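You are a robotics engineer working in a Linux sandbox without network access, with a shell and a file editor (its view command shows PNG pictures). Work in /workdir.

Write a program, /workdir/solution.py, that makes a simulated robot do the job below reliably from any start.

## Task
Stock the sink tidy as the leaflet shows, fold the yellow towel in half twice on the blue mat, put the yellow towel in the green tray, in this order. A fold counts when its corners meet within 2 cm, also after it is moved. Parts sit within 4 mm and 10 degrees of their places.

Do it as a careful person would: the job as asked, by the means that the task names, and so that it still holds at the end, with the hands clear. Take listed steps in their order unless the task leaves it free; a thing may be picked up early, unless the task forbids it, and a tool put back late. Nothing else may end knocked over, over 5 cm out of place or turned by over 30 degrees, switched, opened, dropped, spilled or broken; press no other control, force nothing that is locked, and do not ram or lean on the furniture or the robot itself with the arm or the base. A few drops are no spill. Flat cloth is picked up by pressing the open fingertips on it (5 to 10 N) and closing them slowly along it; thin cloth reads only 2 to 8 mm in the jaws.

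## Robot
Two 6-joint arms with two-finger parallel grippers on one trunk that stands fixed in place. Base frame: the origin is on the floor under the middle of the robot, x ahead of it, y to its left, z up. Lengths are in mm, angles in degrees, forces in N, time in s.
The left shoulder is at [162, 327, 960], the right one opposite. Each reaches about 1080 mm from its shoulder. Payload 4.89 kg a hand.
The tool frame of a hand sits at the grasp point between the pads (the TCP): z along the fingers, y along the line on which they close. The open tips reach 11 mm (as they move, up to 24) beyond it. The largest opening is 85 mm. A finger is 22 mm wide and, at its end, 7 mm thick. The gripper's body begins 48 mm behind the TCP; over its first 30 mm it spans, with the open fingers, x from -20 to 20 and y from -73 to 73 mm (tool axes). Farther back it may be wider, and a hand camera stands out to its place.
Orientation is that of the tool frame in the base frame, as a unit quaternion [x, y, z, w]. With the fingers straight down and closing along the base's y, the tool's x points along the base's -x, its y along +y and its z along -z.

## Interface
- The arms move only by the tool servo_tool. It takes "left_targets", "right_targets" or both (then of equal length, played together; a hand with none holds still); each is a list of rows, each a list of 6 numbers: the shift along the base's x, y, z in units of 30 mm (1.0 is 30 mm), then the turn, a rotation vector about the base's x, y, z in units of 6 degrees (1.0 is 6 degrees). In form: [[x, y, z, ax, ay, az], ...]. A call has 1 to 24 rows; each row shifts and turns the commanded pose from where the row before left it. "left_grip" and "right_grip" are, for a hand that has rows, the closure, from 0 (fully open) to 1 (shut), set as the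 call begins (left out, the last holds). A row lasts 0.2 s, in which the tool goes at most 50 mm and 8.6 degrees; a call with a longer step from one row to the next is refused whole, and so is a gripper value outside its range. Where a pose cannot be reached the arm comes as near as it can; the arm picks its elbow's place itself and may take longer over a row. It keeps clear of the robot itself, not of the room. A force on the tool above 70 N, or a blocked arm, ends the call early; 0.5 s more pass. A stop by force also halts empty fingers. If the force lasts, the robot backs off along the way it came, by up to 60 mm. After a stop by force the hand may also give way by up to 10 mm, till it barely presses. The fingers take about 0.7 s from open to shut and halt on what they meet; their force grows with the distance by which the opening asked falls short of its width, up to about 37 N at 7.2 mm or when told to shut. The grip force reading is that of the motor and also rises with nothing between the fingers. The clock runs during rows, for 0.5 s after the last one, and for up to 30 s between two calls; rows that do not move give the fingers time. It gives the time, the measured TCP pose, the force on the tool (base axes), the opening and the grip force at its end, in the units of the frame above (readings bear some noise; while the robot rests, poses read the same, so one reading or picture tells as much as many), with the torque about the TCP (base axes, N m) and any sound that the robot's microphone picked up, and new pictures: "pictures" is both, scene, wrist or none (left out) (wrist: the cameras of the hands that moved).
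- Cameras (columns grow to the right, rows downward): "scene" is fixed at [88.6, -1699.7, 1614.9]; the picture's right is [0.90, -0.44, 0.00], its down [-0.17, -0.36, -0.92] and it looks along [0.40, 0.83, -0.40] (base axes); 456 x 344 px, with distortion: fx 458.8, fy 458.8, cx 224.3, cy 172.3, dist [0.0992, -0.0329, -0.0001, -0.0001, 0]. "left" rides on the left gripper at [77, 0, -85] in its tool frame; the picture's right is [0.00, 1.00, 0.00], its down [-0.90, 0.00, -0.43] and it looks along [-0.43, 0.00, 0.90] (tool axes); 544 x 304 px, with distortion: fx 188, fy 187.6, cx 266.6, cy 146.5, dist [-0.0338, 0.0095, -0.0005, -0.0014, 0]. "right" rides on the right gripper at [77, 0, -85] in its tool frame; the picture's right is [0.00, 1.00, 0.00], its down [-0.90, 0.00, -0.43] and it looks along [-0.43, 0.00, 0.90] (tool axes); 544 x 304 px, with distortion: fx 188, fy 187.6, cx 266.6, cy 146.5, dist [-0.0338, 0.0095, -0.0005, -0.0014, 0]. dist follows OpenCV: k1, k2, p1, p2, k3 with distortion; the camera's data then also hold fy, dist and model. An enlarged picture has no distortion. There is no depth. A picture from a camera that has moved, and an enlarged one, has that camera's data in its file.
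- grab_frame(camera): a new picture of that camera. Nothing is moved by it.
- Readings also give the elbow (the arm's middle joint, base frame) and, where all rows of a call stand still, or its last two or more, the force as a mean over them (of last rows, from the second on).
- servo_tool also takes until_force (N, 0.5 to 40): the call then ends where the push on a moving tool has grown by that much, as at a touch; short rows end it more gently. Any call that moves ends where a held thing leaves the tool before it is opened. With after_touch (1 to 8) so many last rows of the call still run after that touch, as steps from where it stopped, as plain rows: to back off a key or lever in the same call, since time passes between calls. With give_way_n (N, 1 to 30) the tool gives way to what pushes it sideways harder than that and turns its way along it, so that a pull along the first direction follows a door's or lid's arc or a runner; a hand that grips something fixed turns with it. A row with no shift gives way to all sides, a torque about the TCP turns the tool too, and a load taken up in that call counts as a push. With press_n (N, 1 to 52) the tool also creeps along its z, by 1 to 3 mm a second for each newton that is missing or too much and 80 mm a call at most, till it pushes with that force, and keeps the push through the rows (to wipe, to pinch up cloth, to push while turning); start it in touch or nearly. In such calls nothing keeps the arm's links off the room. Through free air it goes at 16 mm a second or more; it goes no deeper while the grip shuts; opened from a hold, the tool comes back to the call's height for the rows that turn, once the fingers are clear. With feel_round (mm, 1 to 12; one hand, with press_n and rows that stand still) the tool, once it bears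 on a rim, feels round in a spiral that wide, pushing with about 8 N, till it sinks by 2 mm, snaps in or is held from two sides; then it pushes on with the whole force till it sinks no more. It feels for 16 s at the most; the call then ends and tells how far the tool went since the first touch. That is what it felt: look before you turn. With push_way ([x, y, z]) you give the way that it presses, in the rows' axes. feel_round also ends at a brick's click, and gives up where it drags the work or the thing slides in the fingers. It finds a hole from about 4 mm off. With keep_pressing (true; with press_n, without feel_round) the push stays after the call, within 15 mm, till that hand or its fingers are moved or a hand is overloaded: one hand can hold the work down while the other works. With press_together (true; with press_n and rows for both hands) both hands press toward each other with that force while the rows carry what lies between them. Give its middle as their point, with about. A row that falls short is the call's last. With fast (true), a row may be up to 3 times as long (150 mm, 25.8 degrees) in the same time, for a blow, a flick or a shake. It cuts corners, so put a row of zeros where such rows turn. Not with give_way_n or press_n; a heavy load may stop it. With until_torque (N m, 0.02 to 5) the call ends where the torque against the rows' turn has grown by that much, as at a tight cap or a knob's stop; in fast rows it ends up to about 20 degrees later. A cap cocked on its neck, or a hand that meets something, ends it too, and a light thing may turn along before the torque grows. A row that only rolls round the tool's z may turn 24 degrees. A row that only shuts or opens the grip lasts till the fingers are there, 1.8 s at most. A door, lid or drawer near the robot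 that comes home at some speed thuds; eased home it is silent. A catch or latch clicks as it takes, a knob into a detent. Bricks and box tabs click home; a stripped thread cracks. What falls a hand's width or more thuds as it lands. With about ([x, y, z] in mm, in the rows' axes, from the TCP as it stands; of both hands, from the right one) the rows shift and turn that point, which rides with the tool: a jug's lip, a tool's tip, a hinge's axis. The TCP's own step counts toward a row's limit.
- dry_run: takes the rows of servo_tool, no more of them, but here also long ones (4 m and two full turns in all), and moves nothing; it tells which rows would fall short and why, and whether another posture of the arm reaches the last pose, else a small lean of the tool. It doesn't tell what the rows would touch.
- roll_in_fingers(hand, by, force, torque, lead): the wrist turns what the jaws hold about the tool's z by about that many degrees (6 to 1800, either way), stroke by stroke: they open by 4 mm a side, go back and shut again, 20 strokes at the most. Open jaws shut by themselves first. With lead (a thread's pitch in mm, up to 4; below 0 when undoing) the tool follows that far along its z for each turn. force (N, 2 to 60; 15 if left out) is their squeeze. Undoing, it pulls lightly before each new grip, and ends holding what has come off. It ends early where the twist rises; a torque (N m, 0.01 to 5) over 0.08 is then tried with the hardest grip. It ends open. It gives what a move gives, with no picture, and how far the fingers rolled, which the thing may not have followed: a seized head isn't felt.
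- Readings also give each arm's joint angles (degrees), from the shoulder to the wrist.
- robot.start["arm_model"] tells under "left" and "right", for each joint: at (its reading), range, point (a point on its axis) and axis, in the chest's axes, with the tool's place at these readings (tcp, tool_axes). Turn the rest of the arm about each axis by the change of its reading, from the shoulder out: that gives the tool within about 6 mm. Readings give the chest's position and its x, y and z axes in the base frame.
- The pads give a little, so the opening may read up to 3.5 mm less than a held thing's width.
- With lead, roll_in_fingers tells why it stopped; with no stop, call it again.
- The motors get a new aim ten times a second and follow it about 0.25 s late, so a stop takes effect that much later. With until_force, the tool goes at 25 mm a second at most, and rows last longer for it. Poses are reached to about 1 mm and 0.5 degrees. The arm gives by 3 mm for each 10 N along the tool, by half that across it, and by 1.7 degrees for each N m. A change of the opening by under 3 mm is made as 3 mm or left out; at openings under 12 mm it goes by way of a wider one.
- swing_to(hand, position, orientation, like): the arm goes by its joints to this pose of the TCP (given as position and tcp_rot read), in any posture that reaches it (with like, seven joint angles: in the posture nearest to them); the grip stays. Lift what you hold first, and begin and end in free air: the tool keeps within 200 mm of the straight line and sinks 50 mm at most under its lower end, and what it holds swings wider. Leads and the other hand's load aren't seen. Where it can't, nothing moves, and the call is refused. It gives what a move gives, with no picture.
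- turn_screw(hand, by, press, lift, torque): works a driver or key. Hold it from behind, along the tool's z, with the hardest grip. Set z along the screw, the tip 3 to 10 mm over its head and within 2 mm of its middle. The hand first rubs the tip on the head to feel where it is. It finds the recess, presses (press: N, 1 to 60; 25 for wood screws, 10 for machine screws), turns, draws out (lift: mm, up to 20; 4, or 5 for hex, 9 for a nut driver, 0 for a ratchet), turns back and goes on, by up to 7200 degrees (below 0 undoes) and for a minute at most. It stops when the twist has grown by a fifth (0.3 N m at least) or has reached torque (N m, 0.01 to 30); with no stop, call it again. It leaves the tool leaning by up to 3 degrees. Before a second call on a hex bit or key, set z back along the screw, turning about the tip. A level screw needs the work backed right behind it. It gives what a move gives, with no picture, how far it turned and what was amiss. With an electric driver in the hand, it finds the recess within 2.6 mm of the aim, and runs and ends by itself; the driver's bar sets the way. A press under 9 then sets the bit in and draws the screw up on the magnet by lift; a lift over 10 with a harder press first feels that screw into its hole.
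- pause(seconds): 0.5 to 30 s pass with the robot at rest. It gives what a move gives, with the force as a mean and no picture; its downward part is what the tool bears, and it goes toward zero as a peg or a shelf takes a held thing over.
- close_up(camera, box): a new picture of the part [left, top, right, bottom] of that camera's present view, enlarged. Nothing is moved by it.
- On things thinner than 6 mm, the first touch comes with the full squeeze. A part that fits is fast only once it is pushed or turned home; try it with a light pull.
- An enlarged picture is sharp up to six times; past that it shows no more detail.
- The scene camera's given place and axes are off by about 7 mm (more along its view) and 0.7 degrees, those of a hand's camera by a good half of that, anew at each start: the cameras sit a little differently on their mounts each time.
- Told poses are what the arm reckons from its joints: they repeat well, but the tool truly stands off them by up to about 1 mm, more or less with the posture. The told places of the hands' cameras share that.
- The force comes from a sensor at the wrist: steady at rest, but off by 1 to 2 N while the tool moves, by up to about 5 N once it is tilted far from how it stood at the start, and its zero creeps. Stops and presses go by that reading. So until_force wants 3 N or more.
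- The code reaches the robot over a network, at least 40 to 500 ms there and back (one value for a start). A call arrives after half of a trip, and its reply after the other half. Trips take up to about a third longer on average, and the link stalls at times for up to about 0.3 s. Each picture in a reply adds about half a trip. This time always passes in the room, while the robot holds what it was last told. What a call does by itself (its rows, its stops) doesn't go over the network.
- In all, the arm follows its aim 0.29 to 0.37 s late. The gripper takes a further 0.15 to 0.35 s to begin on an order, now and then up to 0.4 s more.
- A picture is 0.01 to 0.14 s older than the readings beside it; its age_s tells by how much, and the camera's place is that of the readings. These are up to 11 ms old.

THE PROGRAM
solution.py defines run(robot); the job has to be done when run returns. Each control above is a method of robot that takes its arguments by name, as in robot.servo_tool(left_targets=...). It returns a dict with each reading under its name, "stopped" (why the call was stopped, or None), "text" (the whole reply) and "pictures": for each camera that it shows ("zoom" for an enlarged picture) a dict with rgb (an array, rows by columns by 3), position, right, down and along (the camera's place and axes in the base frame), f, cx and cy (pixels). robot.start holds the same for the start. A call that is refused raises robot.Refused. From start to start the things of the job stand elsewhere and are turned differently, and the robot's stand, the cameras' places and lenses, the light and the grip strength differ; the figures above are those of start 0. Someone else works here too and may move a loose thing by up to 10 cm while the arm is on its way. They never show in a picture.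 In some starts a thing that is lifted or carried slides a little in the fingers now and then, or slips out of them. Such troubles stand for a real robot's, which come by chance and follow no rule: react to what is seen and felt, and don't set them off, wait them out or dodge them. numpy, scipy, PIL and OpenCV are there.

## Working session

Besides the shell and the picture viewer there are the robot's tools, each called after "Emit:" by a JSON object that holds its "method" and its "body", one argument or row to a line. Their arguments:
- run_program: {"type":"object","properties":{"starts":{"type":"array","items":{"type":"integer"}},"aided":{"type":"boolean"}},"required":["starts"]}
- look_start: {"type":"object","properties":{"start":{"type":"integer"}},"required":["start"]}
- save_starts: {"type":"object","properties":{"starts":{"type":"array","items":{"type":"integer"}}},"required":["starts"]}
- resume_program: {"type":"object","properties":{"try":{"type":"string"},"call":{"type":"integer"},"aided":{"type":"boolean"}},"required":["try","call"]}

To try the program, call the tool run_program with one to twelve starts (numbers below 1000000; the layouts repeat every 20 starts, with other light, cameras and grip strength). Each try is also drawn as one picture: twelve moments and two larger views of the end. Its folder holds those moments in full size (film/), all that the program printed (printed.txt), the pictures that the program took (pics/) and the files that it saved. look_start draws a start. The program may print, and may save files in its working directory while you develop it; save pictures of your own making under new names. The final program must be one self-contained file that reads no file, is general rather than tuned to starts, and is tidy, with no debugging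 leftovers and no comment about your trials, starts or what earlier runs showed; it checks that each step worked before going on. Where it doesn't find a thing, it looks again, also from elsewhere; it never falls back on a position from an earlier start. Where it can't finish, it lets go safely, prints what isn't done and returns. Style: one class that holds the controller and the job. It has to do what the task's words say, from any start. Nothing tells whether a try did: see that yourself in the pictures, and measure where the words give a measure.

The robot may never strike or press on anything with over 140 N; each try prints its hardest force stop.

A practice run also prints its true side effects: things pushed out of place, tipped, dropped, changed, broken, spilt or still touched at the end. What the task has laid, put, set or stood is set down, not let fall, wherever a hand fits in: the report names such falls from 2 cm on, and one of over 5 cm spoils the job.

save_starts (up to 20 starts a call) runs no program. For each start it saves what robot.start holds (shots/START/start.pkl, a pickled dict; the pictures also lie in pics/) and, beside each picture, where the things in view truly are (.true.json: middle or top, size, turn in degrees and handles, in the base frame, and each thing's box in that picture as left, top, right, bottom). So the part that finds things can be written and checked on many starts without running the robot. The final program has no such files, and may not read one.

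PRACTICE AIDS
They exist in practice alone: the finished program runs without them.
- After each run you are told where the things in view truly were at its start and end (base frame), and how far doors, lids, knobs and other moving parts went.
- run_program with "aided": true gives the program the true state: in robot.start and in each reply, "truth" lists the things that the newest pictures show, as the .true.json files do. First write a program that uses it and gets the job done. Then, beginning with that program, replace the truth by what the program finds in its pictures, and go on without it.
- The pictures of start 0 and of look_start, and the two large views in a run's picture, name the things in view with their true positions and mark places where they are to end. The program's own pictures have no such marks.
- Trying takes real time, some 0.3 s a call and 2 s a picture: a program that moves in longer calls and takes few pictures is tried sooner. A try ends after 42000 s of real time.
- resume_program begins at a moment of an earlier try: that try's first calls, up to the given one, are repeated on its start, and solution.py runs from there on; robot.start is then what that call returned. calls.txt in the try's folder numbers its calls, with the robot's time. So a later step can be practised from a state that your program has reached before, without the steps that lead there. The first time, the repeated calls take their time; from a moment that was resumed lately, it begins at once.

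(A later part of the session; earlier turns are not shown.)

```bash
cd /workdir && cat src/sight.py
```

```text
import itertools
import cv2
from motion import *

# Colours as the hand cameras show them; several for one name cover shade and glare.
COLOURS = {
    "mat": [(105, 122, 130), (110, 140, 165), (62, 72, 72), (200, 220, 232)],
    "brown": [(108, 63, 43), (48, 27, 19), (165, 100, 72), (130, 92, 80)],
    "white": [(165, 146, 122), (95, 85, 72), (190, 184, 175), (205, 187, 160)],
    "wood": [(180, 128, 74), (120, 82, 46), (240, 190, 125)],
    "yellow": [(185, 145, 28), (110, 82, 10), (250, 222, 75)],
    "green": [(58, 115, 52), (28, 52, 18), (100, 150, 95)],
    "moss": [(56, 79, 59), (32, 46, 35), (100, 125, 100)],
    "blue": [(50, 75, 115), (28, 36, 55)],
    "pink": [(240, 150, 128), (165, 92, 78), (254, 195, 172), (225, 180, 168), (250, 208, 186)],
    "glare": [(254, 246, 224), (254, 228, 205), (245, 242, 235)],
    "black": [(34, 30, 28), (58, 56, 56)],
}
# The parts in the leaflet's order: colours, the ratio of width to length if it is a block, the profile
# (height, radius or half length), the height of the fingertips and the width in the grip, and its socket's
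# place along the tidy and rim height.
PARTS = {
    "bottle": (("green",), None, [(2, 22), (38, 22), (68, 22), (86, 22), (104, 11), (120, 11), (120, 3), (128, 3)], 62, 44, 109.6, 37),
    "brush": (("wood",), None, [(0, 24.5), (22, 24.5), (23.5, 26), (30, 25), (33, 11), (43, 13), (49, 16.5), (61, 16)], 19, 49, 46.3, 21),
    "stopper": (("black",), None, [(1, 15.5), (10, 18), (10, 7), (32, 7)], 18, 14, -12.1, 21),
    "block": (("moss",), 2 / 3, [(0, 24), (41, 24)], 14.5, 48, -64.0, 22),
    "soap": (("pink", "glare"), 1 / 2, [(2, 23.5), (38, 23.5)], 19, 48, -115.0, 22),
}
FINGER = (77, 70, 63)
FOOT = TABLE + 4
SEAT = FOOT + 7


class Sight:
    @staticmethod
    def project(picture, points):
        """The pixels at which a picture shows points."""
        seen = (np.asarray(points, float) - picture["position"]) @ np.c_[picture["right"], picture["down"], picture["along"]]
        depth = np.maximum(seen[..., 2], 1.0)
        x, y = seen[..., 0] / depth, seen[..., 1] / depth
        if picture.get("dist") is not None:
            k1, k2, p1, p2, k3 = picture["dist"]
            r2 = np.minimum(x * x + y * y, 4.0)
            gain = 1 + r2 * (k1 + r2 * (k2 + r2 * k3))
            x, y = x * gain + 2 * p1 * x * y + p2 * (r2 + 2 * x * x), y * gain + p1 * (r2 + 2 * y * y) + 2 * p2 * x * y
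        return np.stack([picture["f"] * x + picture["cx"], picture.get("fy", picture["f"]) * y + picture["cy"]], -1)

    @staticmethod
    def sample(image, pixels, border=cv2.BORDER_CONSTANT):
        """An image's values at an array (rows, columns, 2) of pixels."""
        return cv2.remap(image, np.clip(pixels, -9999, 9999).astype(np.float32), None, cv2.INTER_LINEAR, borderMode=border)

    @staticmethod
    def lines(*strokes, pitch=2.0):
        """Points along strokes (lists of corners), and the stroke's direction at each."""
        points, ways = [], []
        for stroke in strokes:
            stroke = np.asarray(stroke, float)
            for a, b in zip(stroke, stroke[1:]):
                length = max(np.linalg.norm(b - a), 1e-6)
                count = max(1, round(length / pitch))
                points += list(a + np.outer((np.arange(count) + 0.5) / count, b - a))
                ways += [(b - a) / length] * count
        return np.array(points), np.array(ways)

    @staticmethod
    def placed(points, places):
        """A thing's own points in the base frame, for each of its places [x, y, yaw]."""
        places = np.atleast_2d(places)
        c, s = np.cos(np.radians(places[:, 2:3])), np.sin(np.radians(places[:, 2:3]))
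        x, y, z = np.asarray(points, float).T
        return np.stack([places[:, :1] + c * x - s * y, places[:, 1:2] + s * x + c * y, 0 * c + z], -1)

    def contrast(self, picture, outline, put, tries, blur):
        """How well an outline (points, directions) lies on a picture's edges, seen with a blur of so many mm.
        put(points, tries) places the points for each row of parameters."""
        points, ways = outline
        pixels = self.project(picture, put(points, tries))
        middle = tries[[len(tries) // 2]]
        along = self.project(picture, put(points + ways, middle))[0] - self.project(picture, put(points, middle))[0]
        lengths = np.maximum(np.linalg.norm(along, axis=1), 1e-6)
        reach = max(1.0, blur * np.median(lengths))
        normals = reach * along[:, ::-1] * [1, -1] / lengths[:, None]
        soft = cv2.GaussianBlur(np.log(picture["rgb"].astype(np.float32) + 12), (0, 0), max(0.8, reach / 2))
        a, b = (self.sample(soft, pixels + side * normals, cv2.BORDER_REPLICATE) for side in (1, -1))
        return ((np.sqrt(np.linalg.norm(a - b, axis=-1) + 0.03) - 0.33) * self.sample(picture["clear"], pixels)).mean(1)

    def snap(self, picture, outline, put, start, spans):
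        """The parameters within about `spans` of `start` that lay an outline best on the edges, and its contrast."""
        steps = [np.linspace(-span, span, 7) if span else [0.0] for span in spans]
        grid = np.stack(np.meshgrid(*steps), -1).reshape(-1, len(spans))
        best = np.array(start, float)
        for shrink in 0.5 ** np.arange(int(np.log2(spans[0] / 0.2)) + 1):
            tries = best + grid * shrink
            scores = self.contrast(picture, outline, put, tries, spans[0] * shrink / 4)
            best = tries[np.argmax(scores)]
        return best, scores.max()

    def calibrate(self, hand):
        """Finds how the camera sits off its given place by where it shows the pads of the open fingers."""
        rot, tcp = self.tool(hand)
        inner = self.state[hand + "_finger_gap"] / 2 + 0.2
        strokes = []
        for y, thick in ((inner, 6.15), (-inner, -6.15)):
            strokes += [[(-11.35, y, -22), (-11.35, y, 4)], [(-5, y, 10.8), (5, y, 10.8)],
                        [(11.35, y + thick, -22), (11.35, y + thick, 4)]]
            strokes += [[(10, y + 0.25 * thick, 8.15), (10, y + 0.85 * thick, 8.15)]] * 5
        outline = self.lines(*strokes, pitch=1.0)
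        picture = self.look(hand, rot.apply([(15, 58, 20), (15, -58, 20), (0, 0, -45)]) + tcp, raw=True)

        def put(points, tries):
            seen = rot.apply(points) + tcp - picture["position"] - rot.apply(tries[:, :3])[:, None]
            return picture["position"] + seen - np.radians(tries[:, 3, None, None]) * np.cross(picture["along"], seen)

        rough, _ = self.snap(picture, outline, put, np.zeros(4), (11, 11, 11, 0))
        fit = self.snap(picture, outline, put, rough, (2, 2, 2, 1))
        self.mounts[hand] = max(self.mounts[hand], fit, key=lambda mount: mount[1])

    def tool(self, hand):
        return Rot.from_quat(self.state[hand + "_tcp_rot"]), np.array(self.state[hand + "_position"])

    def look(self, hand, points=None, raw=False):
        """A picture of that hand's camera, enlarged to show the points, with the camera's true place."""
        rot, tcp = self.tool(hand)
        if points is None:
            picture = self.robot.grab_frame(camera=hand)["pictures"][hand]
        else:
            lens = self.robot.start["pictures"][hand]
            then = Rot.from_quat(self.robot.start[hand + "_tcp_rot"]) * rot.inv()
            pixels = self.project(lens, then.apply(np.asarray(points) - tcp) + self.robot.start[hand + "_position"])
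            limit = lens["rgb"].shape[1::-1]
            low = np.clip(pixels.min(0) - 4, 0, np.subtract(limit, 30))
            high = np.clip(pixels.max(0) + 4, low + 30, limit)
            picture = self.robot.close_up(camera=hand, box=[int(v) for v in (*low, *high)])["pictures"]["zoom"]
        mount = np.zeros(4) if raw else self.mounts[hand][0]
        roll = Rot.from_rotvec(np.multiply(picture["along"], mount[3]), degrees=True)
        picture = dict(picture, position=picture["position"] + rot.apply(mount[:3]), hand=hand,
                       right=roll.apply(picture["right"]), down=roll.apply(picture["down"]),
                       clear=np.ones(picture["rgb"].shape[:2], np.float32))
        half = self.state[hand + "_finger_gap"] / 2
        tip = TIP + 1 - 13 * (half / 42.5) ** 2
        finger = [(12, half - 1, half + 8, tip), (14, half - 1, half + 19, tip - 12), (22, half - 1, half + 45, -45)]
        for side, levels in () if raw else ((1, finger), (-1, finger), (1, [(25, -85, 85, -38), (25, -85, 85, -65)])):
            corners = [(i * x, side * y, z) for x, *ys, z in levels for y in ys for i in (1, -1)]
            self.hide(picture, rot.apply(corners) + tcp)
        return picture

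    def hide(self, picture, corners):
        """Marks the part of a picture that a body with these corners covers."""
        cv2.fillConvexPoly(picture["clear"], cv2.convexHull(self.project(picture, corners).astype(np.int32)), 0.0)

    @staticmethod
    def shares(rgb):
        """For each colour's name, how surely each pixel has it."""
        def features(colour):
            level = np.log(np.asarray(colour, np.float32) + 10)
            return np.stack([1.5 * (level[..., 0] - level[..., 1]), level[..., 2] - level[..., 1], 0.25 * level.mean(-1)], -1)

        seen = features(cv2.GaussianBlur(rgb, (0, 0), 0.8))
        off = np.array([np.min([((seen - features(c)) ** 2).sum(-1) for c in shades], 0) for shades in COLOURS.values()])
        weights = np.exp(-(off - off.min(0)) / 0.008)
        return dict(zip(COLOURS, (weights / weights.sum(0)).astype(np.float32)))

    def tint(self, picture, names):
        if "shares" not in picture:
            picture["shares"] = self.shares(picture["rgb"] * self.gains[picture["hand"]])
        return picture["clear"] * sum(picture["shares"][name] for name in names)

    def balance(self, picture):
        """Takes a camera's colour cast from how it shows the open fingers, and then more finely from the mat."""
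        def match(colour, pixels):
            gains = colour / np.median(pixels.reshape(-1, 3) + 0.1, 0)
            self.gains[picture["hand"]] = (gains / gains.mean()).astype(np.float32)
            picture.pop("shares", None)

        if picture["hand"] not in self.gains:
            rot, tcp = self.tool(picture["hand"])
            pads = [rot.apply([(11.4, side * 45.7, z) for z in range(-20, 5)]) + tcp for side in (1, -1)]
            match(FINGER, self.sample(picture["rgb"], self.project(picture, pads)))
        mat = picture["rgb"][self.tint(picture, ["mat"]) > 0.8]
        if len(mat) > 5000:
            match(COLOURS["mat"][0], mat)

    @staticmethod
    def ring(z, radius, ratio=None, middle=0.0):
        """The corners of a level circle, or of a rectangle that lies across the x axis."""
        if ratio:
            return np.array([(middle + i * ratio * radius, j * radius, z) for i, j in ((1, 1), (1, -1), (-1, -1), (-1, 1), (1, 1))])
        angles = np.linspace(0, 2 * np.pi, 25)
        return np.c_[middle + radius * np.cos(angles), radius * np.sin(angles), z + 0 * angles]

    def search(self, picture, colours, inside, outside, near, reach, turns, least=1.0):
        """Places [x, y, yaw] on the mat about `near`, with their scores and the best first, where points `inside`
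        show the colours and those `outside` don't. The share `least` of them should be in view."""
        layers = np.dstack([cv2.GaussianBlur(self.tint(picture, colours), (0, 0), 1.5), picture["clear"]])
        steps = np.arange(-reach, reach + 1, 4.0)
        tries = near + np.stack(np.meshgrid(steps, steps, turns), -1).reshape(-1, 3)
        tries = tries[(np.abs((tries[:, :2] - self.origin) @ np.c_[self.back, self.aside] - (205, 0)) < (215, 490)).all(1)]
        a, b = (np.vstack([self.sample(layers, self.project(picture, self.placed(points, some))).mean(1)
                           for some in np.array_split(tries, len(turns))]) for points in (inside, outside))
        scores = a[:, 0] / np.maximum(a[:, 1], least) - b[:, 0] / np.maximum(b[:, 1], 0.2)
        while True:
            best = tries[np.argmax(scores)]
            yield best, scores.max()
            scores[np.linalg.norm((tries - best)[:, :2], axis=1) < 7 + reach / 10] = -1

    def part_outline(self, name, place, eye, foot):
        """Those edges of a part that are seen from `eye`, in the part's own frame."""
        ratio, profile = PARTS[name][1:3]
        eye = Rot.from_euler("z", -place[2], degrees=True).apply(eye - [*place[:2], 0])
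        strokes = [self.ring(foot + z, r, ratio) for z, r in profile]
        if ratio:
            strokes += list(np.stack(strokes, 1)[:4])
        else:
            across = self.unit([eye[1], -eye[0], 0])
            strokes += [[side * r * across + [0, 0, foot + z] for z, r in profile] for side in (1, -1)]
        points, ways = self.lines(*strokes, pitch=2.5)
        rays = points + np.linspace(0.004, 0.6, 120)[:, None, None] * (eye - points)
        x, y, z = np.abs(rays).transpose(2, 0, 1)
        out = np.maximum(x / ratio, y) if ratio else np.hypot(x, y)
        seen = (out > np.interp(z - foot, *np.transpose(profile), right=-1) - 0.3).all(0)
        return points[seen], ways[seen]

    def find_part(self, picture, name, near, reach, foot=FOOT):
        """The place [x, y, yaw] of an upright part, or None."""
        colours, ratio, profile = PARTS[name][:3]
        wide = max(r for _, r in profile)
        top = max(z for z, r in profile if r == wide)
        levels = (12, 78) if name == "bottle" else (top,)
        inside = np.vstack([self.ring(foot + z, wide * k, ratio)[:-1:1 if ratio else 3] for z in levels for k in (0.5, 0.85)])
        outside = self.lines(self.ring(foot + top, wide + 9, ratio), pitch=6)[0][::1 if ratio else 2]
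        toward = (picture["position"][:2] - near[:2]) @ np.c_[self.heading(near[2]), self.heading(near[2] + 90)]
        outside[outside[:, :2] @ toward > 0, 2] = foot
        turns = np.arange(-80, 91, 10) if ratio and reach > 20 else [0]
        fits = []
        for place, score in itertools.islice(self.search(picture, colours, inside, outside, near, reach, turns), 4):
            for span in (8, 2):
                outline = self.part_outline(name, place, picture["position"], foot)
                place, contrast = self.snap(picture, outline, self.placed, place, (span, span, 1.5 * span if ratio else 0))
            fits.append((score + 2 * contrast, place))
        merit, place = max(fits, key=lambda fit: fit[0])
        self.merit, self.pl = merit, place
        return place if merit > 0.7 else None

    def tidy_outline(self):
        strokes = [self.ring(FOOT + 5, 34, 141 / 34)]
        for _, ratio, profile, _, _, middle, rim in PARTS.values():
            wide = max(r for _, r in profile)
            for extra in (1.4, 4.7):
                strokes.append(self.ring(FOOT + rim, wide + extra, ratio and (wide * ratio + extra) / (wide + extra), middle))
        return self.lines(*strokes, pitch=3)

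    def find_tidy(self, picture, near):
        """The place [x, y, yaw] of the tidy, with its x towards the bottle's socket, or None."""
        inside = np.array([(x, y, FOOT + 5) for x in np.linspace(-132, 132, 12) for y in (-28, 28)])
        outside = self.lines(self.ring(FOOT + 5, 42, 3.55), pitch=24)[0]
        place, score = next(self.search(picture, ("white", "glare"), inside, outside, near, 150, np.arange(-88, 90, 4), 0.8))
        outline = self.tidy_outline()
        along, across, turn = (a.reshape(-1, 1) for a in np.meshgrid(np.arange(-110, 111, 2), np.arange(-6, 7, 2), [-1.5, 0, 1.5]))
        shifts = np.c_[along * self.heading(place[2]) + across * self.heading(place[2] + 90), turn]
        fits = []
        for flip in (0, 180):
            tries = place + shifts + [0, 0, flip]
            rough = tries[np.argmax(self.contrast(picture, outline, self.placed, tries, 1.2))]
            fits.append(self.snap(picture, outline, self.placed, rough, (3, 3, 1.5)))
        place, contrast = max(fits, key=lambda fit: fit[1])
        return place if score > 0.3 and contrast > 0.15 else None

    def view(self, hand, spot, height, yaw, gap=85.0):
        """Points a hand's camera at a spot on the table, with the fingertips about so high above it."""
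        leans = np.arange(-24.0, 60, 4)[:, None] * self.unit(np.subtract(spot[:2], [60, 420 * SIDE[hand]]))
        poses = np.c_[np.tile([*spot[:2], TABLE + height, yaw], (len(leans), 1)), leans]
        rots = self.rotation(poses)
        eye, ray = rots.apply([77, 0, -109]), rots.apply([-0.258, 0, 0.966])
        poses[:, :2] -= eye[:, :2] + ray[:, :2] * ((height + eye[:, 2]) / np.maximum(-ray[:, 2], 0.3))[:, None]
        free, slack = self.room(hand, poses, gap)
        other = np.tile(self.where(OTHER[hand]), (len(poses), 1))
        apart = self.apart(*((poses, other) if hand == "left" else (other, poses)), gap)
        cost = np.degrees(np.arccos(-ray[:, 2])) + np.linalg.norm(leans, axis=1)
        cost += 4 * np.maximum(0, 20 - np.min([free, slack, apart], 0))
        self.travel(hand, poses[np.argmin(cost)], gap)

    def survey(self):
        """Looks over the table from high up and maps its colours. Finds the mat and the two trays on it."""
        cell, corner = 4.0, np.array([100.0, -1100.0])
        grid = np.dstack([*np.meshgrid(np.arange(330) * cell + corner[0], np.arange(520) * cell + corner[1]),
                          np.full((520, 330), TABLE)])
        names = (["mat"], ["green", "moss"], ["brown", "pink"])
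        total, weight = np.zeros((*grid.shape[:2], len(names) + 1)), np.zeros((*grid.shape[:2], 1))
        self.move({hand: [np.r_[self.where(hand)[:2], 1120, self.where(hand)[3:]]] for hand in HANDS}, gap=85)
        for count, (x, y, lean) in enumerate(((530, -50, -10), (660, -50, 18), (640, 200, 10), (640, -300, 10))):
            self.move({hand: [self.pose((x, y + 250 * SIDE[hand]), 1130, 0, (lean, 0))] for hand in HANDS}, rest=1)
            for hand in HANDS:
                if count == 0:
                    self.calibrate(hand)
                picture = self.look(hand)
                self.balance(picture)
                layers = np.dstack([self.tint(picture, colours) for colours in names] + [picture["rgb"].mean(-1, np.float32)])
                pixels = self.project(picture, grid)
                share = (self.sample(picture["clear"], pixels) / np.linalg.norm((grid - picture["position"]) / 500, axis=-1) ** 4)[..., None]
                seen = self.sample(layers, pixels)
                seen[..., 1] = np.minimum(seen[..., 1], self.sample(layers, self.project(picture, grid + 26 * UP))[..., 1])
                total += share * seen
                weight += share
            mat, green, brown, light = np.moveaxis(total / np.maximum(weight, 1e-9), -1, 0)
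            box = self.patch(self.within_mat(mat > 0.5, grid), grid, 1500, join=True)
            if count == 0 or box is None:
                continue
            middle, angle, (long, wide) = box
            along, across = self.heading(angle), self.heading(angle + 90)
            u, v = (grid[..., :2] - middle) @ along, (grid[..., :2] - middle) @ across
            on_mat = (np.abs(u) < long / 2 + 10) & (np.abs(v) < wide / 2 + 10)
            trays = [self.patch(cv2.dilate(colour * on_mat, np.ones((2, 2))) > 0.5, grid, 500) for colour in (green, brown)]
            if all(trays):
                break
        else:
            raise Trouble("the mat with its two trays was not found")
        beyond = [light[(np.abs(u) < long / 2) & (np.abs(side * v - wide / 2 - 130) < 80) & (weight[..., 0] > 0)] for side in (1, -1)]
        side = middle @ across if abs(middle @ across) > 400 else np.median(beyond[0]) - np.median(beyond[1])
        self.back = across * np.sign(side)
        self.aside = np.array([-self.back[1], self.back[0]])
        self.origin = middle - self.back * wide / 2
        for k, (depth, height) in enumerate(((425, 60), (450, 120), (480, 190), (510, 270))):
            self.blocks[k] = (self.origin + self.back * (depth + 150), self.bearing(self.back), (300, 1200), TABLE + height)
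        self.blocks["green tray"] = (*trays[0], TABLE + 28)
        self.blocks["brown tray"] = (*trays[1], TABLE + 12)

    def within_mat(self, mask, grid):
        """That part of a map's mask which a frame of the mat's size holds most of."""
        edges, best = np.arange(-1800, 1800, 4.0), np.zeros_like(mask)
        for angle in range(180):
            inside = mask
            for way, size in ((self.heading(angle + 90), 488), (self.heading(angle), 980)):
                run = grid[..., :2] @ way
                start = edges[np.convolve(np.histogram(run[inside], edges)[0], np.ones(size // 4), "valid").argmax()]
                inside = inside & (run >= start) & (run < start + size)
            best = inside if inside.sum() > best.sum() else best
        return best

    @staticmethod
    def patch(mask, grid, least, join=False):
        """The rectangle (middle, direction, size) round a map's largest patch, or round all that are large."""
        mask = cv2.morphologyEx(mask.astype(np.uint8), cv2.MORPH_OPEN, np.ones((3, 3)))
        _, labels, stats, _ = cv2.connectedComponentsWithStats(mask)
        areas = np.r_[0, stats[1:, cv2.CC_STAT_AREA]]
        if areas.max() < least:
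            return None
        chosen = areas >= (areas.max() / 20 if join else areas.max())
        middle, size, angle = cv2.minAreaRect(grid[chosen[labels]][:, :2].astype(np.float32))
        return np.array(middle), angle + 90 * (size[1] > size[0]), (max(size), min(size))
```

```bash
cd /workdir && cat src/tidy.py
```

```text
from sight import *


class Tidy:
    def socket(self, name):
        return np.r_[self.tidy[:2] + PARTS[name][5] * self.heading(self.tidy[2]), self.tidy[2]]

    def note_part(self, name, place, foot=FOOT):
        ratio, profile = PARTS[name][1:3]
        wide = 2 * max(r for _, r in profile)
        self.parts[name] = place
        self.blocks[name] = (place[:2], place[2], (wide * (ratio or 0.9), wide * (1 if ratio else 0.9)), foot + profile[-1][0])

    def note_tidy(self, place):
        self.tidy = place
        self.blocks["tidy"] = (place[:2], place[2], (282, 64), FOOT + 22)
        self.blocks["tall socket"] = (self.socket("bottle")[:2], place[2], (50, 50), FOOT + 37)

    def overview(self, hand, stocked):
        """Finds the tidy and the parts that are not yet in it."""
        middle, angle = self.blocks["brown tray"][:2]
        yaw = min((angle + 180 * k for k in range(-2, 3)), key=lambda a: abs(a - self.bearing(self.back)))
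        for shift, height in ((0, 280), (-50, 350), (50, 350)):
            self.view(hand, middle + shift * self.heading(yaw), height, yaw)
            self.calibrate(hand)
            picture = self.look(hand, self.ring(FOOT, 230) + [*middle, 0])
            tidy = self.find_tidy(picture, np.r_[middle, yaw])
            if tidy is None:
                continue
            self.note_tidy(tidy)
            places = {name: self.find_part(picture, name, np.r_[middle, tidy[2]], 250) for name in PARTS if name not in stocked}
            for name, place in places.items():
                if place is not None:
                    self.note_part(name, place)
            if all(place is not None for place in places.values()):
                return
        raise Trouble("the tidy or one of its parts was not found")

    def grip_pose(self, name, place, turn, pitch, foot=FOOT):
        yaw = place[2] + turn
        q = self.pose(place, foot + PARTS[name][3] + 10 + 5 * np.sin(np.radians(pitch)), yaw, pitch * self.heading(yaw))
        q[:3] += 10 * self.rotation(q).apply(UP)
        return q

    def plan_grip(self, name, hands):
        """The hand, its turn against the part and its pitch that best reach both the part and its socket."""
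        ratio, width = PARTS[name][1], PARTS[name][4]
        self.blocks.pop(name, None)
        place, socket = self.parts[name], self.socket(name)
        place[2] = socket[2] + ((place[2] - socket[2] + 90) % 180 - 90 if ratio else 0)
        plans = []
        for hand in hands:
            for turn in range(-360, 361, 180 if ratio else 30):
                for pitch in range(0, 37, 6):
                    poses = np.array([self.grip_pose(name, spot, turn, pitch, FOOT + rise)
                                      for spot, rises in ((place, (0, 75)), (socket, (7, 75))) for rise in rises])
                    free, slack = self.room(hand, poses, width + 14)
                    cost = pitch + 3 * max(0, 15 - slack.min()) + 3 * max(0, 6 - free.min()) + abs(poses[0, 3] - self.where(hand)[3]) / 12
                    plans.append((cost + 12 * (turn % 180 > 0), hand, turn, pitch))
        self.note_part(name, place)
        return min(plans)

    def see_socket(self, name, picture):
        """Sights the tidy anew, from close above a socket."""
        socket = self.socket(name)
        points, ways = self.tidy_outline()
        points = points - [PARTS[name][5], 0, 0]
        seen = self.sample(picture["clear"], self.project(picture, self.placed(points, socket)))[0] > 0.5
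        place, contrast = self.snap(picture, (points[seen], ways[seen]), self.placed, socket, (4, 4, 0.4))
        if contrast < 0.17 or np.linalg.norm((place - socket)[:2]) > 6.5:
            raise Trouble("the tidy is no longer where it was")
        self.note_tidy(np.r_[place[:2] - PARTS[name][5] * self.heading(place[2]), place[2]])

    def close_look(self, hand, place):
        return self.look(hand, np.vstack([self.ring(z, 65) + [*place[:2], 0] for z in (FOOT, FOOT + 60)]))

    def take(self, name, hand):
        """Grips a part. Returns the turn and the pitch of the hand."""
        _, _, profile, height, width, _, _ = PARTS[name]
        opening = width + 18
        for _ in range(4):
            _, _, turn, pitch = self.plan_grip(name, [hand])
            aim = self.parts[name]
            self.travel(hand, self.grip_pose(name, aim, turn, pitch, FOOT + profile[-1][0] - height + 14), opening)
            place = self.find_part(self.close_look(hand, aim), name, aim, 12)
            if place is None:
                raise Trouble(f"the {name} is no longer where it was")
            self.note_part(name, place)
            if np.linalg.norm((place - aim)[:2]) < 6:
                break
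        else:
            raise Trouble(f"the {name} could not be sighted")
        del self.blocks[name]
        goal = self.grip_pose(name, place, turn, pitch)
        self.move({hand: [np.r_[goal[:2], self.where(hand)[2] - 8, goal[3:]]]})
        self.must(self.move({hand: [goal]}, step=5, until_force=8))
        self.jaws([hand], width - (11 if name == "block" else 7), rows=7)
        if self.state[hand + "_finger_gap"] > width + 3 or self.state[hand + "_grasp_force"] < 3:
            raise Trouble(f"the {name} was not gripped")
        return turn, pitch

    def carry(self, name, hand, turn, pitch, start, end):
        """Carries a gripped part low over the other things, from one place to above another."""
        footprint = self.lines(self.ring(0, max(r for _, r in PARTS[name][2]), PARTS[name][1]), pitch=8)[0]
        under = self.placed(footprint, np.linspace(start, end, 20))
        high = FOOT + PARTS[name][6] + 9
        while self.distance(under + high * UP).min() < 7:
            high += 4
        self.must(self.move({hand: [self.grip_pose(name, spot, turn, pitch, high) for spot in (start, end)]}, step=25, rest=1))

    def lower(self, hand, goal):
        """Lowers a gripped part till it stands. Returns how far above its goal that is."""
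        if not self.move({hand: [goal + [0, 0, 22, 0, 0, 0]]}, step=8, until_force=5):
            self.move({hand: [goal - [0, 0, 2, 0, 0, 0]]}, step=3, until_force=4)
        return self.where(hand)[2] - goal[2]

    def insert(self, name, hand, goal):
        """Lowers a part into its socket, and feels for the way in where it lands on the rim."""
        rim = PARTS[name][6] - 12
        self.move({hand: [np.r_[goal[:2], self.where(hand)[2], goal[3:]]]})
        if self.lower(hand, goal) > rim:
            self.servo(**{hand + "_targets": STILL * 3}, press_n=8, feel_round=5, push_way=[0, 0, -1])
            if self.where(hand)[2] - goal[2] > rim:
                raise Trouble(f"the {name} does not go into its socket")

    def leave(self, name, hand):
        _, _, profile, height, width, _, _ = PARTS[name]
        self.jaws([hand], width + 10)
        self.move({hand: [self.where(hand) + [0, 0, profile[-1][0] - height + 16, 0, 0, 0]]}, step=25, rest=1)

    def put(self, name, hand, turn, pitch):
        """Sets the gripped part into its socket, or back where it stood if that fails."""
        held = self.state[hand + "_finger_gap"]
        self.carry(name, hand, turn, pitch, self.parts[name], self.socket(name))
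        if self.state[hand + "_finger_gap"] < held - 3 or self.state[hand + "_grasp_force"] < 2:
            raise Trouble(f"the {name} slipped out of the fingers")
        try:
            picture = self.close_look(hand, self.socket(name))
            foot = FOOT + self.where(hand)[2] - self.grip_pose(name, self.tidy, turn, pitch)[2]
            body = np.vstack([self.ring(foot + z, r + 2, PARTS[name][1]) for z, r in PARTS[name][2]])
            self.hide(picture, self.placed(body, self.socket(name))[0])
            self.see_socket(name, picture)
            self.insert(name, hand, self.grip_pose(name, self.socket(name), turn, pitch, SEAT))
        except Trouble:
            self.carry(name, hand, turn, pitch, self.socket(name), self.parts[name])
            self.lower(hand, self.grip_pose(name, self.parts[name], turn, pitch, TABLE))
            raise
        finally:
            self.leave(name, hand)

    def seated(self, name, hand):
        picture = self.close_look(hand, self.socket(name))
        place = self.find_part(picture, name, self.socket(name), 12, SEAT)
        return place is not None and np.linalg.norm((place - self.socket(name))[:2]) < 9

    def stock_tidy(self):
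        middle = self.blocks["brown tray"][0]
        hand = "left" if self.back[0] > 0.5 or self.back[1] < 0 else "right"
        self.park(OTHER[hand])
        self.overview(hand, [])
        stocked = []
        for name in PARTS:
            for attempt in range(4):
                try:
                    if attempt:
                        self.overview(hand, stocked)
                    self.put(name, hand, *self.take(name, hand))
                    if self.seated(name, hand):
                        break
                except Trouble as trouble:
                    print(trouble)
                    self.jaws([hand], PARTS[name][4] + 18)
            else:
                raise Trouble(f"the {name} is not in the tidy")
            self.note_part(name, self.socket(name), SEAT)
            stocked.append(name)
        self.park(hand)
```

```bash
cd /workdir && sed -n 1,330p src/cloth.py
```

```text
import itertools
from sight import *

WIDTH, LENGTH = 290.0, 392.0
DEPTH = 275.0
LAYER = 1.06
BRINK = -18.5
JUT = 34.0
HEM, CREASE = (1, 42), (2, 50)
SLANT = 13.2
DRAW = 345.0


class Cloth:
    @staticmethod
    def grid(middle, half, z):
        x, y = np.meshgrid(*(np.arange(-half, half + 1.0) + value for value in middle))
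        return np.dstack([x, y, 0 * x + z])

    def top_view(self, picture, middle, half, z=TABLE + 2):
        """The mat about a spot as seen from above, a pixel a millimetre: how surely each point shows the towel,
        shows the bare table, and shows one of the towel's white lines."""
        grid = self.grid(middle, half, z)
        pixels = self.project(picture, grid)
        rgb = self.sample(picture["rgb"].astype(np.float32), pixels)
        red, green, blue = cv2.split(rgb * self.gains[picture["hand"]] + 6)
        clear = self.sample(picture["clear"], pixels) > 0.99
        warmth, depth = (red - blue) / (red + blue), (grid[..., :2] - self.origin) @ self.back
        redness, on_mat = (red - green) / np.maximum(green - blue, 8), depth > 3
        yellow = (red > 0.9 * green) & np.where(on_mat, (green > 1.42 * blue) & (redness < 0.72), (green > 1.8 * blue) & (redness < 0.55))
        glare = (rgb[..., :2].min(-1) > 205) & (rgb[..., 2] < rgb[..., 0] + 4) & (depth < 415) & (on_mat | (redness < 0.3))
        labels = cv2.connectedComponents(cv2.morphologyEx((yellow | glare).astype(np.uint8), cv2.MORPH_OPEN, np.ones((3, 3))))[1]
        solid = (labels > 0) & (np.bincount(labels.ravel(), yellow.ravel()) > 30)[labels]
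        near = cv2.morphologyEx(solid.astype(np.uint8), cv2.MORPH_CLOSE, cv2.getStructuringElement(cv2.MORPH_ELLIPSE, (21, 21))) > 0
        towel = clear & (solid | near & ((warmth > 0.02) | (rgb.min(-1) > 235)))
        full = cv2.dilate(warmth * solid, np.ones((13, 13)))
        stripe = np.clip(2.5 * (1 - warmth / np.maximum(full, 0.1)) - 0.5, 0, 1) * towel
        return np.dstack([towel, clear & ~towel, stripe]).astype(np.float32)

    def find_corners(self, picture, middle, half):
        """The towel's corners that lie flat and free on the table, best first, as (score, [x, y, first, second]):
        the towel lies anticlockwise from the first edge's bearing to the second's. A true corner is sharp and
        shows a plain square within two white lines."""
        layers = self.top_view(picture, middle, half)
        towel, bare, stripe = cv2.split(cv2.GaussianBlur(layers, (0, 0), 1.0))
        share = cv2.filter2D(layers[..., 0], -1, cv2.getStructuringElement(cv2.MORPH_ELLIPSE, (37, 37)) / 1030)
        run = np.arange(3.0, 32, 2)
        square = np.stack(np.meshgrid(run[1:9], run[1:9]), -1).reshape(-1, 2)

        def mean(layer, points, places):
            places = np.atleast_2d(places)
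            edges = self.heading(places[:, 2:]).transpose(1, 2, 0)
            return self.sample(layer, places[:, None, :2] + np.asarray(points) @ edges).mean(1)

        def beside(off):
            return np.c_[run, off + 0 * run], np.c_[off + 0 * run, run]

        found = []
        grid = np.stack(np.meshgrid(*[np.linspace(-1, 1, 5)] * 4), -1).reshape(-1, 4) * [1, 1, 2.5, 2.5]
        for contour in cv2.findContours(layers[..., 0].astype(np.uint8), cv2.RETR_EXTERNAL, cv2.CHAIN_APPROX_NONE)[0]:
            rim = contour[:, 0]
            shares = share[rim[:, 1], rim[:, 0]]
            lowest = np.min([np.roll(shares, k) for k in range(-8, 9)], 0)
            for k in np.flatnonzero((shares == lowest) & (shares < 0.4) & (len(rim) > 150)):
                inward = self.bearing(rim[(k + 20) % len(rim)] + rim[k - 20] - 2.0 * rim[k])
                place = np.r_[rim[k], inward - 43, inward + 43]
                for span in (5, 2.5, 1.2, 0.6):
                    tries = place + span * grid
                    fits = mean(towel, np.vstack(beside(1.5)), tries) + mean(bare, np.vstack(beside(-1.5)), tries) - 1
                    fits -= np.maximum(np.abs(tries[:, 3] - tries[:, 2] - 86) - 6, 0) / 80
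                    place = tries[np.argmax(fits)]
                lines = np.max([[mean(stripe, line, place)[0] for line in beside(off)] for off in range(24, 37)], 0)
                faults = 3 * mean(stripe, square, place) + 1.5 - mean(bare, np.vstack(beside(-8)), place)
                faults -= mean(towel, [(2, 2), (1.5, 4), (4, 1.5)], place) / 2
                found.append((fits.max() + lines.mean() / 2 + lines.min() / 2 - faults[0], place + [*(middle - half), 0, 0]))
        found.sort(key=lambda corner: -corner[0])
        return [(score, place) for k, (score, place) in enumerate(found)
                if all(np.linalg.norm((place - better)[:2]) > 10 for _, better in found[:k])]

    def look_down(self, hand, middle, reach):
        return self.look(hand, self.ring(TABLE, reach) + [*middle, 0])

    def find_outline(self, hand, middle, reach, whole=False):
        """The points of the towel's outline about a spot, as a hand's camera shows it. A whole outline also runs
        along what hides the towel."""
        towel, bare, _ = cv2.split(self.top_view(self.look_down(hand, middle, reach), middle, reach))
        contours = cv2.findContours(towel.astype(np.uint8), cv2.RETR_EXTERNAL, cv2.CHAIN_APPROX_NONE)[0]
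        rim = max(contours, key=cv2.contourArea)[:, 0] if contours else np.zeros((0, 2), int)
        return rim[whole | (cv2.dilate(bare, np.ones((3, 3)))[rim[:, 1], rim[:, 0]] > 0)] + middle - reach

    def tips_of(self, rim, chord):
        """The tips of an outline, sharpest first, as (point, bearing into the cloth, angle)."""
        first, second = (np.degrees(np.arctan2(*(np.roll(rim, step, 0) - rim).T[::-1])) for step in (chord, -chord))
        angle = (second - first) % 360
        sharp = (angle > 24) & (angle < 122) & (angle == np.min([np.roll(angle, k) for k in range(-10, 11)], 0))
        tips = []
        for k in np.flatnonzero(sharp & (len(rim) > 4 * chord)):
            close, inward = np.roll(rim, 8 - k, 0)[:17], first[k] + angle[k] / 2
            tips.append((close[np.argmin(close @ self.heading(inward))], inward, angle[k]))
        return sorted(tips, key=lambda tip: tip[2])

    def find_tip(self, hand, near, way, reach=40, chord=22):
        """The tip of the towel, within reach of a spot, that points along `way` and sticks out farthest, or None."""
        tips = [tip for tip in self.tips_of(self.find_outline(hand, near, reach + 35, True), chord)
                if np.linalg.norm(tip[0] - near) < reach and self.unit(way) @ self.heading(tip[1]) < -0.5]
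        return max(tips, key=lambda tip: tip[0] @ way, default=None)

    def look_over(self, hand, middle, height):
        self.park(OTHER[hand])
        self.view(hand, middle, height, self.near_turn(self.bearing(self.aside), 0, 180))

    def find_brink(self, hand):
        """Sights the front edges of the mat and the table from close by."""
        def put(points, tries):
            return self.placed(points, np.c_[self.spot(0) + tries[:, :1] * self.back, self.bearing(self.back) + tries[:, 1]])

        outline = self.lines(*[[(depth, -170, TABLE), (depth, 170, TABLE)] for depth in (0, BRINK)], pitch=4)
        self.park(OTHER[hand])
        self.view(hand, self.spot(65), 90, self.near_turn(self.bearing(self.back), 10, 180))
        self.calibrate(hand)
        (shift, turn), _ = self.snap(self.look(hand), outline, put, np.zeros(2), (18, 2))
        front, self.back = self.spot(shift), self.heading(self.bearing(self.back) + turn)
        self.aside = self.left_of(self.back)
        self.origin = front - self.lane * self.aside

    def depth(self, point):
        return (point[:2] - self.origin) @ self.back

    def find_tray(self, hand):
        """Sights the green tray from above."""
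        middle = self.blocks["green tray"][0]
        self.look_over(hand, middle, 280)
        picture = self.look(hand)
        filled = self.tint(picture, ["green", "moss"])
        green = np.min([self.sample(filled, self.project(picture, self.grid(middle, 300, TABLE + z))) for z in (10, 28)], 0)
        box = self.patch(green > 0.5, self.grid(middle, 300, 0), 20000)
        if box is None:
            raise Trouble("the green tray was not found")
        self.blocks["green tray"] = (*box, TABLE + 28)

    @staticmethod
    def near_turn(angle, near, period=360):
        return near + (angle - near + period / 2) % period - period / 2

    def spot(self, depth, across=0.0):
        """A point of the mat: so far behind its front edge, and so far to the left of the free lane's middle."""
        return self.origin + depth * self.back + (self.lane + across) * self.aside

    def find_lane(self, corners, depth=0.0, slant=0.0):
        """Chooses the strip of the mat to work on: near both arms, and so that an outline with these corners (back,
        left, up), turned and set so far back, is clear of the trays and what stands on them."""
        self.lane, lanes = 0.0, np.arange(-330, 331, 3.0)
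        rim = self.placed(self.lines([*corners, corners[0]], pitch=15)[0], [*self.spot(depth), self.bearing(self.back) + slant])
        rims = rim + TABLE * UP + lanes[:, None, None] * np.r_[self.aside, 0]
        away = np.linalg.norm(rims.mean(1)[:, :2] - (600, -80), axis=1)
        self.lane = lanes[np.argmin(away / 5 - np.minimum(self.distance(rims).min(1), 30))]

    def over(self, depth, across, height, yaw, lean=(0.0, 0.0)):
        return self.pose(self.spot(depth, across), TABLE + height, yaw, lean), None

    @staticmethod
    def tilt(layers, gap):
        """The roll at which one finger stands on so many layers of cloth, and the other on the mat."""
        return np.degrees(np.arcsin(layers * LAYER / (gap + 7)))

    def pinch_poses(self, grips, kind, flip):
        """The poses at which pinches begin, pitched as far as it takes to keep all their stages in reach."""
        (layers, opening), wishes, rolls = kind, {}, {}
        first = self.tilt(layers, opening)
        for hand, (point, inward, yaw) in grips.items():
            rolls[hand] = first if inward @ (point - [60, 420 * SIDE[hand]]) > 0 else self.tilt(layers, 16) + 2
            wishes[hand] = self.pose(point + inward * opening / 2, TABLE + 1, yaw, inward * rolls[hand]), self.heading(yaw)
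        poses = self.fit(wishes, opening, flip)
        for hand, q in poses.items():
            pitch = q[4:] @ wishes[hand][1]
            q += np.r_[wishes[hand][1] * np.clip(pitch / 1.5, -8, 8), 11 * abs(np.sin(np.radians(pitch))), 0, (first - rolls[hand]) * grips[hand][1]]
        return poses

    def load(self, hand):
        return np.r_[self.state[hand + "_ft_force"], self.state[hand + "_wrist_torque"]]

    def pinch(self, grips, kind):
        """Pinches up cloth for {hand: (where the outer finger sets down, the way to the inner one, yaw)}. The inner
        finger pins the layers while the outer one slides on the mat and arches them; the torque tells whether
        both bear. Returns whether each hand holds cloth."""
        def imbalance(hand):
            (x, y), load = grips[hand][1], self.load(hand) - free[hand]
            lever = (1000 * load[3:5] @ [y, -x] - TIP * load[:2] @ [x, y]) / max(load[2], 3)
            return np.clip(lever / (self.state[hand + "_finger_gap"] / 2 + 3.5), -1, 1) - 0.2

        def stroke(gap, shift, rolls):
            count, order = max(1, int(shift / 2.5)), {}
            for hand, (_, (x, y), _) in grips.items():
                row = np.r_[np.array([x, y, 0]) * (shift - TIP * np.radians(rolls(hand))) / 30, np.array([y, -x, 0]) * rolls(hand) / 6]
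                order.update({hand + "_targets": [(row / count).tolist()] * count + STILL * 2, hand + "_grip": 1 - gap / 85})
            self.must(self.servo(press_n=10, **order)["stopped"])

        (layers, opening), poses = kind, self.pinch_poses(grips, kind, False)
        gaps = np.linspace(opening, 16, round((opening - 4) / 12))
        for hand in sorted(poses, key=lambda hand: np.linalg.norm((self.where(hand) - poses[hand])[:2])):
            self.travel(hand, poses[hand] + [0, 0, 50, 0, 0, 0], gaps[0], TABLE + 80)
        self.must(self.move({hand: [q + [0, 0, 18, 0, 0, 0]] for hand, q in poses.items()}, step=18, rest=2))
        free = {hand: self.load(hand) for hand in grips}
        self.must(self.move({hand: [q + [0, 0, 6, 0, 0, 0], q] for hand, q in poses.items()}, step=18))
        stroke(gaps[0], 0, lambda hand: self.tilt(layers, gaps[0]) - self.where(hand)[4:] @ grips[hand][1])
        for _ in range(5):
            if all(abs(imbalance(hand)) < 0.35 and self.load(hand)[2] - free[hand][2] > 6 for hand in grips):
                break
            stroke(gaps[0], 0, lambda hand: imbalance(hand) * (0.3 + abs(imbalance(hand)) / 2))
        for before, gap in zip(gaps, gaps[1:]):
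            stroke(gap, (before - gap) / 2 + 5 * (gap == gaps[-1]),
                   lambda hand: self.tilt(layers, gap) - self.tilt(layers, before) + imbalance(hand) / 2)
        stroke(0, 0, lambda hand: 2)
        self.move({hand: [self.where(hand) + [0, 0, 4, 0, 0, 0]] for hand in grips}, gap=0, rest=2)
        return self.holds(grips, layers)

    def holds(self, hands, least=0.5):
        return all(self.state[hand + "_finger_gap"] > least for hand in hands)

    def let_go(self, hands, opening=32, way=(0, 0)):
        self.jaws(hands, opening, rows=2)
        now = {hand: self.where(hand) for hand in hands}
        above = self.fit({hand: (q + [*np.multiply(way, 15), 90, 0, 0, 0], None) for hand, q in now.items()}, opening)
        self.move({hand: [q + [*np.multiply(way, 5), 28, 0, 0, 0], above[hand]] for hand, q in now.items()}, step=22)

    def hover(self, grips, kind, flip=False):
        """Brings the hands above their grips, to look from close by. Returns their yaws."""
        opening = kind[1]
        poses = self.fit({hand: (q + [0, 0, 80, 0, 0, 0], None) for hand, q in self.pinch_poses(grips, kind, flip).items()}, opening)
        for hand in sorted(poses, key=lambda hand: np.linalg.norm((self.where(hand) - poses[hand])[:2])):
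            self.travel(hand, poses[hand], opening)
        return {hand: q[3] for hand, q in poses.items()}

    def glide(self, poses, way, path, **options):
        """Moves the hands together through places (ahead along `way`, up) counted from these poses."""
        self.must(self.follow([{hand: (q + [*way * ahead, up, 0, 0, 0], None) for hand, q in poses.items()} for ahead, up in path], **options))
        if not self.holds(poses):
            raise Trouble("the towel slipped out of the fingers")

    def azimuth(self, hand, point):
        """The yaw at which the wrist is in the middle of its range."""
        return self.bearing(point[:2] - [60, 420 * SIDE[hand]]) + 8 * SIDE[hand]

    def corner_grip(self, hand, corner, final):
        """The grip on a flat corner after which the edge in the jaws' line points to the mat's front once the
        hand's yaw is `final`."""
        second, arm = (corner[2] + corner[3]) / 2 + 45, corner[:2] - [60, 420 * SIDE[hand]]
        skew = np.clip(self.near_turn(self.bearing(arm) + 90 - second, 0, 180), -15, 15) * np.clip(np.linalg.norm(arm) / 50 - 18, 0, 1)
        inward = self.heading(second + skew)
        yaw = self.near_turn(final + second + skew - self.bearing(-self.back), self.azimuth(hand, corner))
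        return {hand: (corner[:2] + (12 + skew / 3) * self.heading(corner[2]) - (4 + abs(skew) / 5) * inward, inward, yaw)}

    def take_first(self, hand, corner, final, also={}):
        """Pinches a flat corner of the lying towel."""
        def grip(corner):
            return self.corner_grip(hand, corner, final)

        def best(middle, half, picture):
            return next((place for score, place in self.find_corners(picture, middle, half)
                         if score > 0.7 and abs(grip(place)[hand][2] - self.azimuth(hand, place)) < 170), None)

        for _ in range(5):
            self.hover(grip(corner), (1, 38))
            seen = best(corner[:2], 70, self.look_down(hand, corner[:2], 75))
            if seen is None:
                self.follow([{hand: (self.where(hand) + [0, 0, 130, 0, 0, 0], None)}], rest=1)
                corner = best(corner[:2], 190, self.look_down(hand, corner[:2], 190))
                if corner is None:
                    break
            elif self.pinch(grip(seen), (1, 38)):
                return
            else:
                self.let_go([hand], 36)
        raise Trouble("no corner of the towel could be taken")

    def straddle(self, hand, tip, other):
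        """Sets the open jaws round a narrow tip of the towel, leaning clear of the other hand's pose. Returns the
        yaw that turns the tip's root towards the other hand in the hang, or None."""
        yaw = self.near_turn(tip[1], self.azimuth(hand, tip[0]), 180)
        self.travel(hand, self.options(hand, self.pose(tip[0], TABLE + 80, yaw))[0][0], 38)
        tip = self.find_tip(hand, tip[0], -self.heading(tip[1]), 30, 30)
        if tip is None:
            return None
        yaw, way = self.near_turn(tip[1], yaw, 180), self.heading(tip[1])
        pitches = np.arange(-40, 41, 4.0)
        point = tip[0] + 8 * way
        poses = np.array([self.pose(point, TABLE + 1.5 + 11 * abs(np.sin(np.radians(pitch))), yaw, pitch * way) for pitch in pitches])
        apart = self.apart(*((poses, other[None]) if hand == "left" else (other[None], poses)), 38)
        goal = poses[np.argmin(np.abs(pitches) + 4 * np.maximum(0, [[22], [10], [10]] - np.array([apart, *self.room(hand, poses, 38)])).sum(0))]
        self.must(self.move({hand: [goal + [0, 0, 60, 0, 0, 0]]}, gap=38))
        self.must(self.move({hand: [goal + [0, 0, 15, 0, 0, 0], goal]}, step=16))
        return yaw + self.near_turn(self.bearing(self.back) - tip[1], 0) - 45





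    def stretch(self, hand, shift):
        """Parts the hands till the edge between them is taut. Returns how far apart they are."""
        self.move({hand: [self.where(hand) + [*shift, 0, 0, 0, 0]]}, step=4.4, until_force=3.5)
        return np.linalg.norm((self.where("left") - self.where("right"))[:2]) * self.holds(HANDS)

    def lay(self, ends, way, length):
        """Lays down cloth that hangs so far from the hands: they move along `way` to their poses `ends`, so that it
        trails flat behind them."""
        start = -length - 16
        self.glide(ends, way, [(start, length + 45)], step=30, rest=1)
        self.glide(ends, way, [(start, length + 25), (start + 3, length + 8), (start + 0.2 * length, 0.93 * length + 2),
                               (start + 0.62 * length, 0.58 * length + 3), (-11, 26), (0, 12)], step=12 + length / 14)

    def lay_forward(self, poses, sag={}):
        """Lowers the hanging towel from these poses and trails it towards the robot, so that its other end lies
        flat. Piles up the rest. Some hands may sag."""
        sagging = {hand: q - [0, 0, sag.get(hand, 0), 0, 0, 0] for hand, q in poses.items()}
        depth = self.depth(sum(poses.values()) / 2)
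        self.glide(sagging, -self.back, [(0, 417)], step=30, rest=1)
        self.glide(sagging, -self.back, [(0, 397), (3, 380), (79, 348), (245, 240)], step=30)
        self.glide(poses, -self.back, [(depth - 55, 150), (depth - 72, 24)], step=36)
        self.let_go(HANDS, way=-self.back)

    def spread_out(self):
        """Hangs the towel from two corners and lays it down towards the robot."""
        far = "left" if self.back[1] > 0.5 else "right"
        near = OTHER[far]
        final = self.near_turn(self.bearing(self.aside), 85 - 20 * SIDE[far], 180)
        middle, sag = self.spot(200), 45
        self.find_brink(near)
        self.look_over(near, middle, 300)
        corners = self.find_corners(self.look_down(near, middle, 280), middle, 290)
        if not corners:
```

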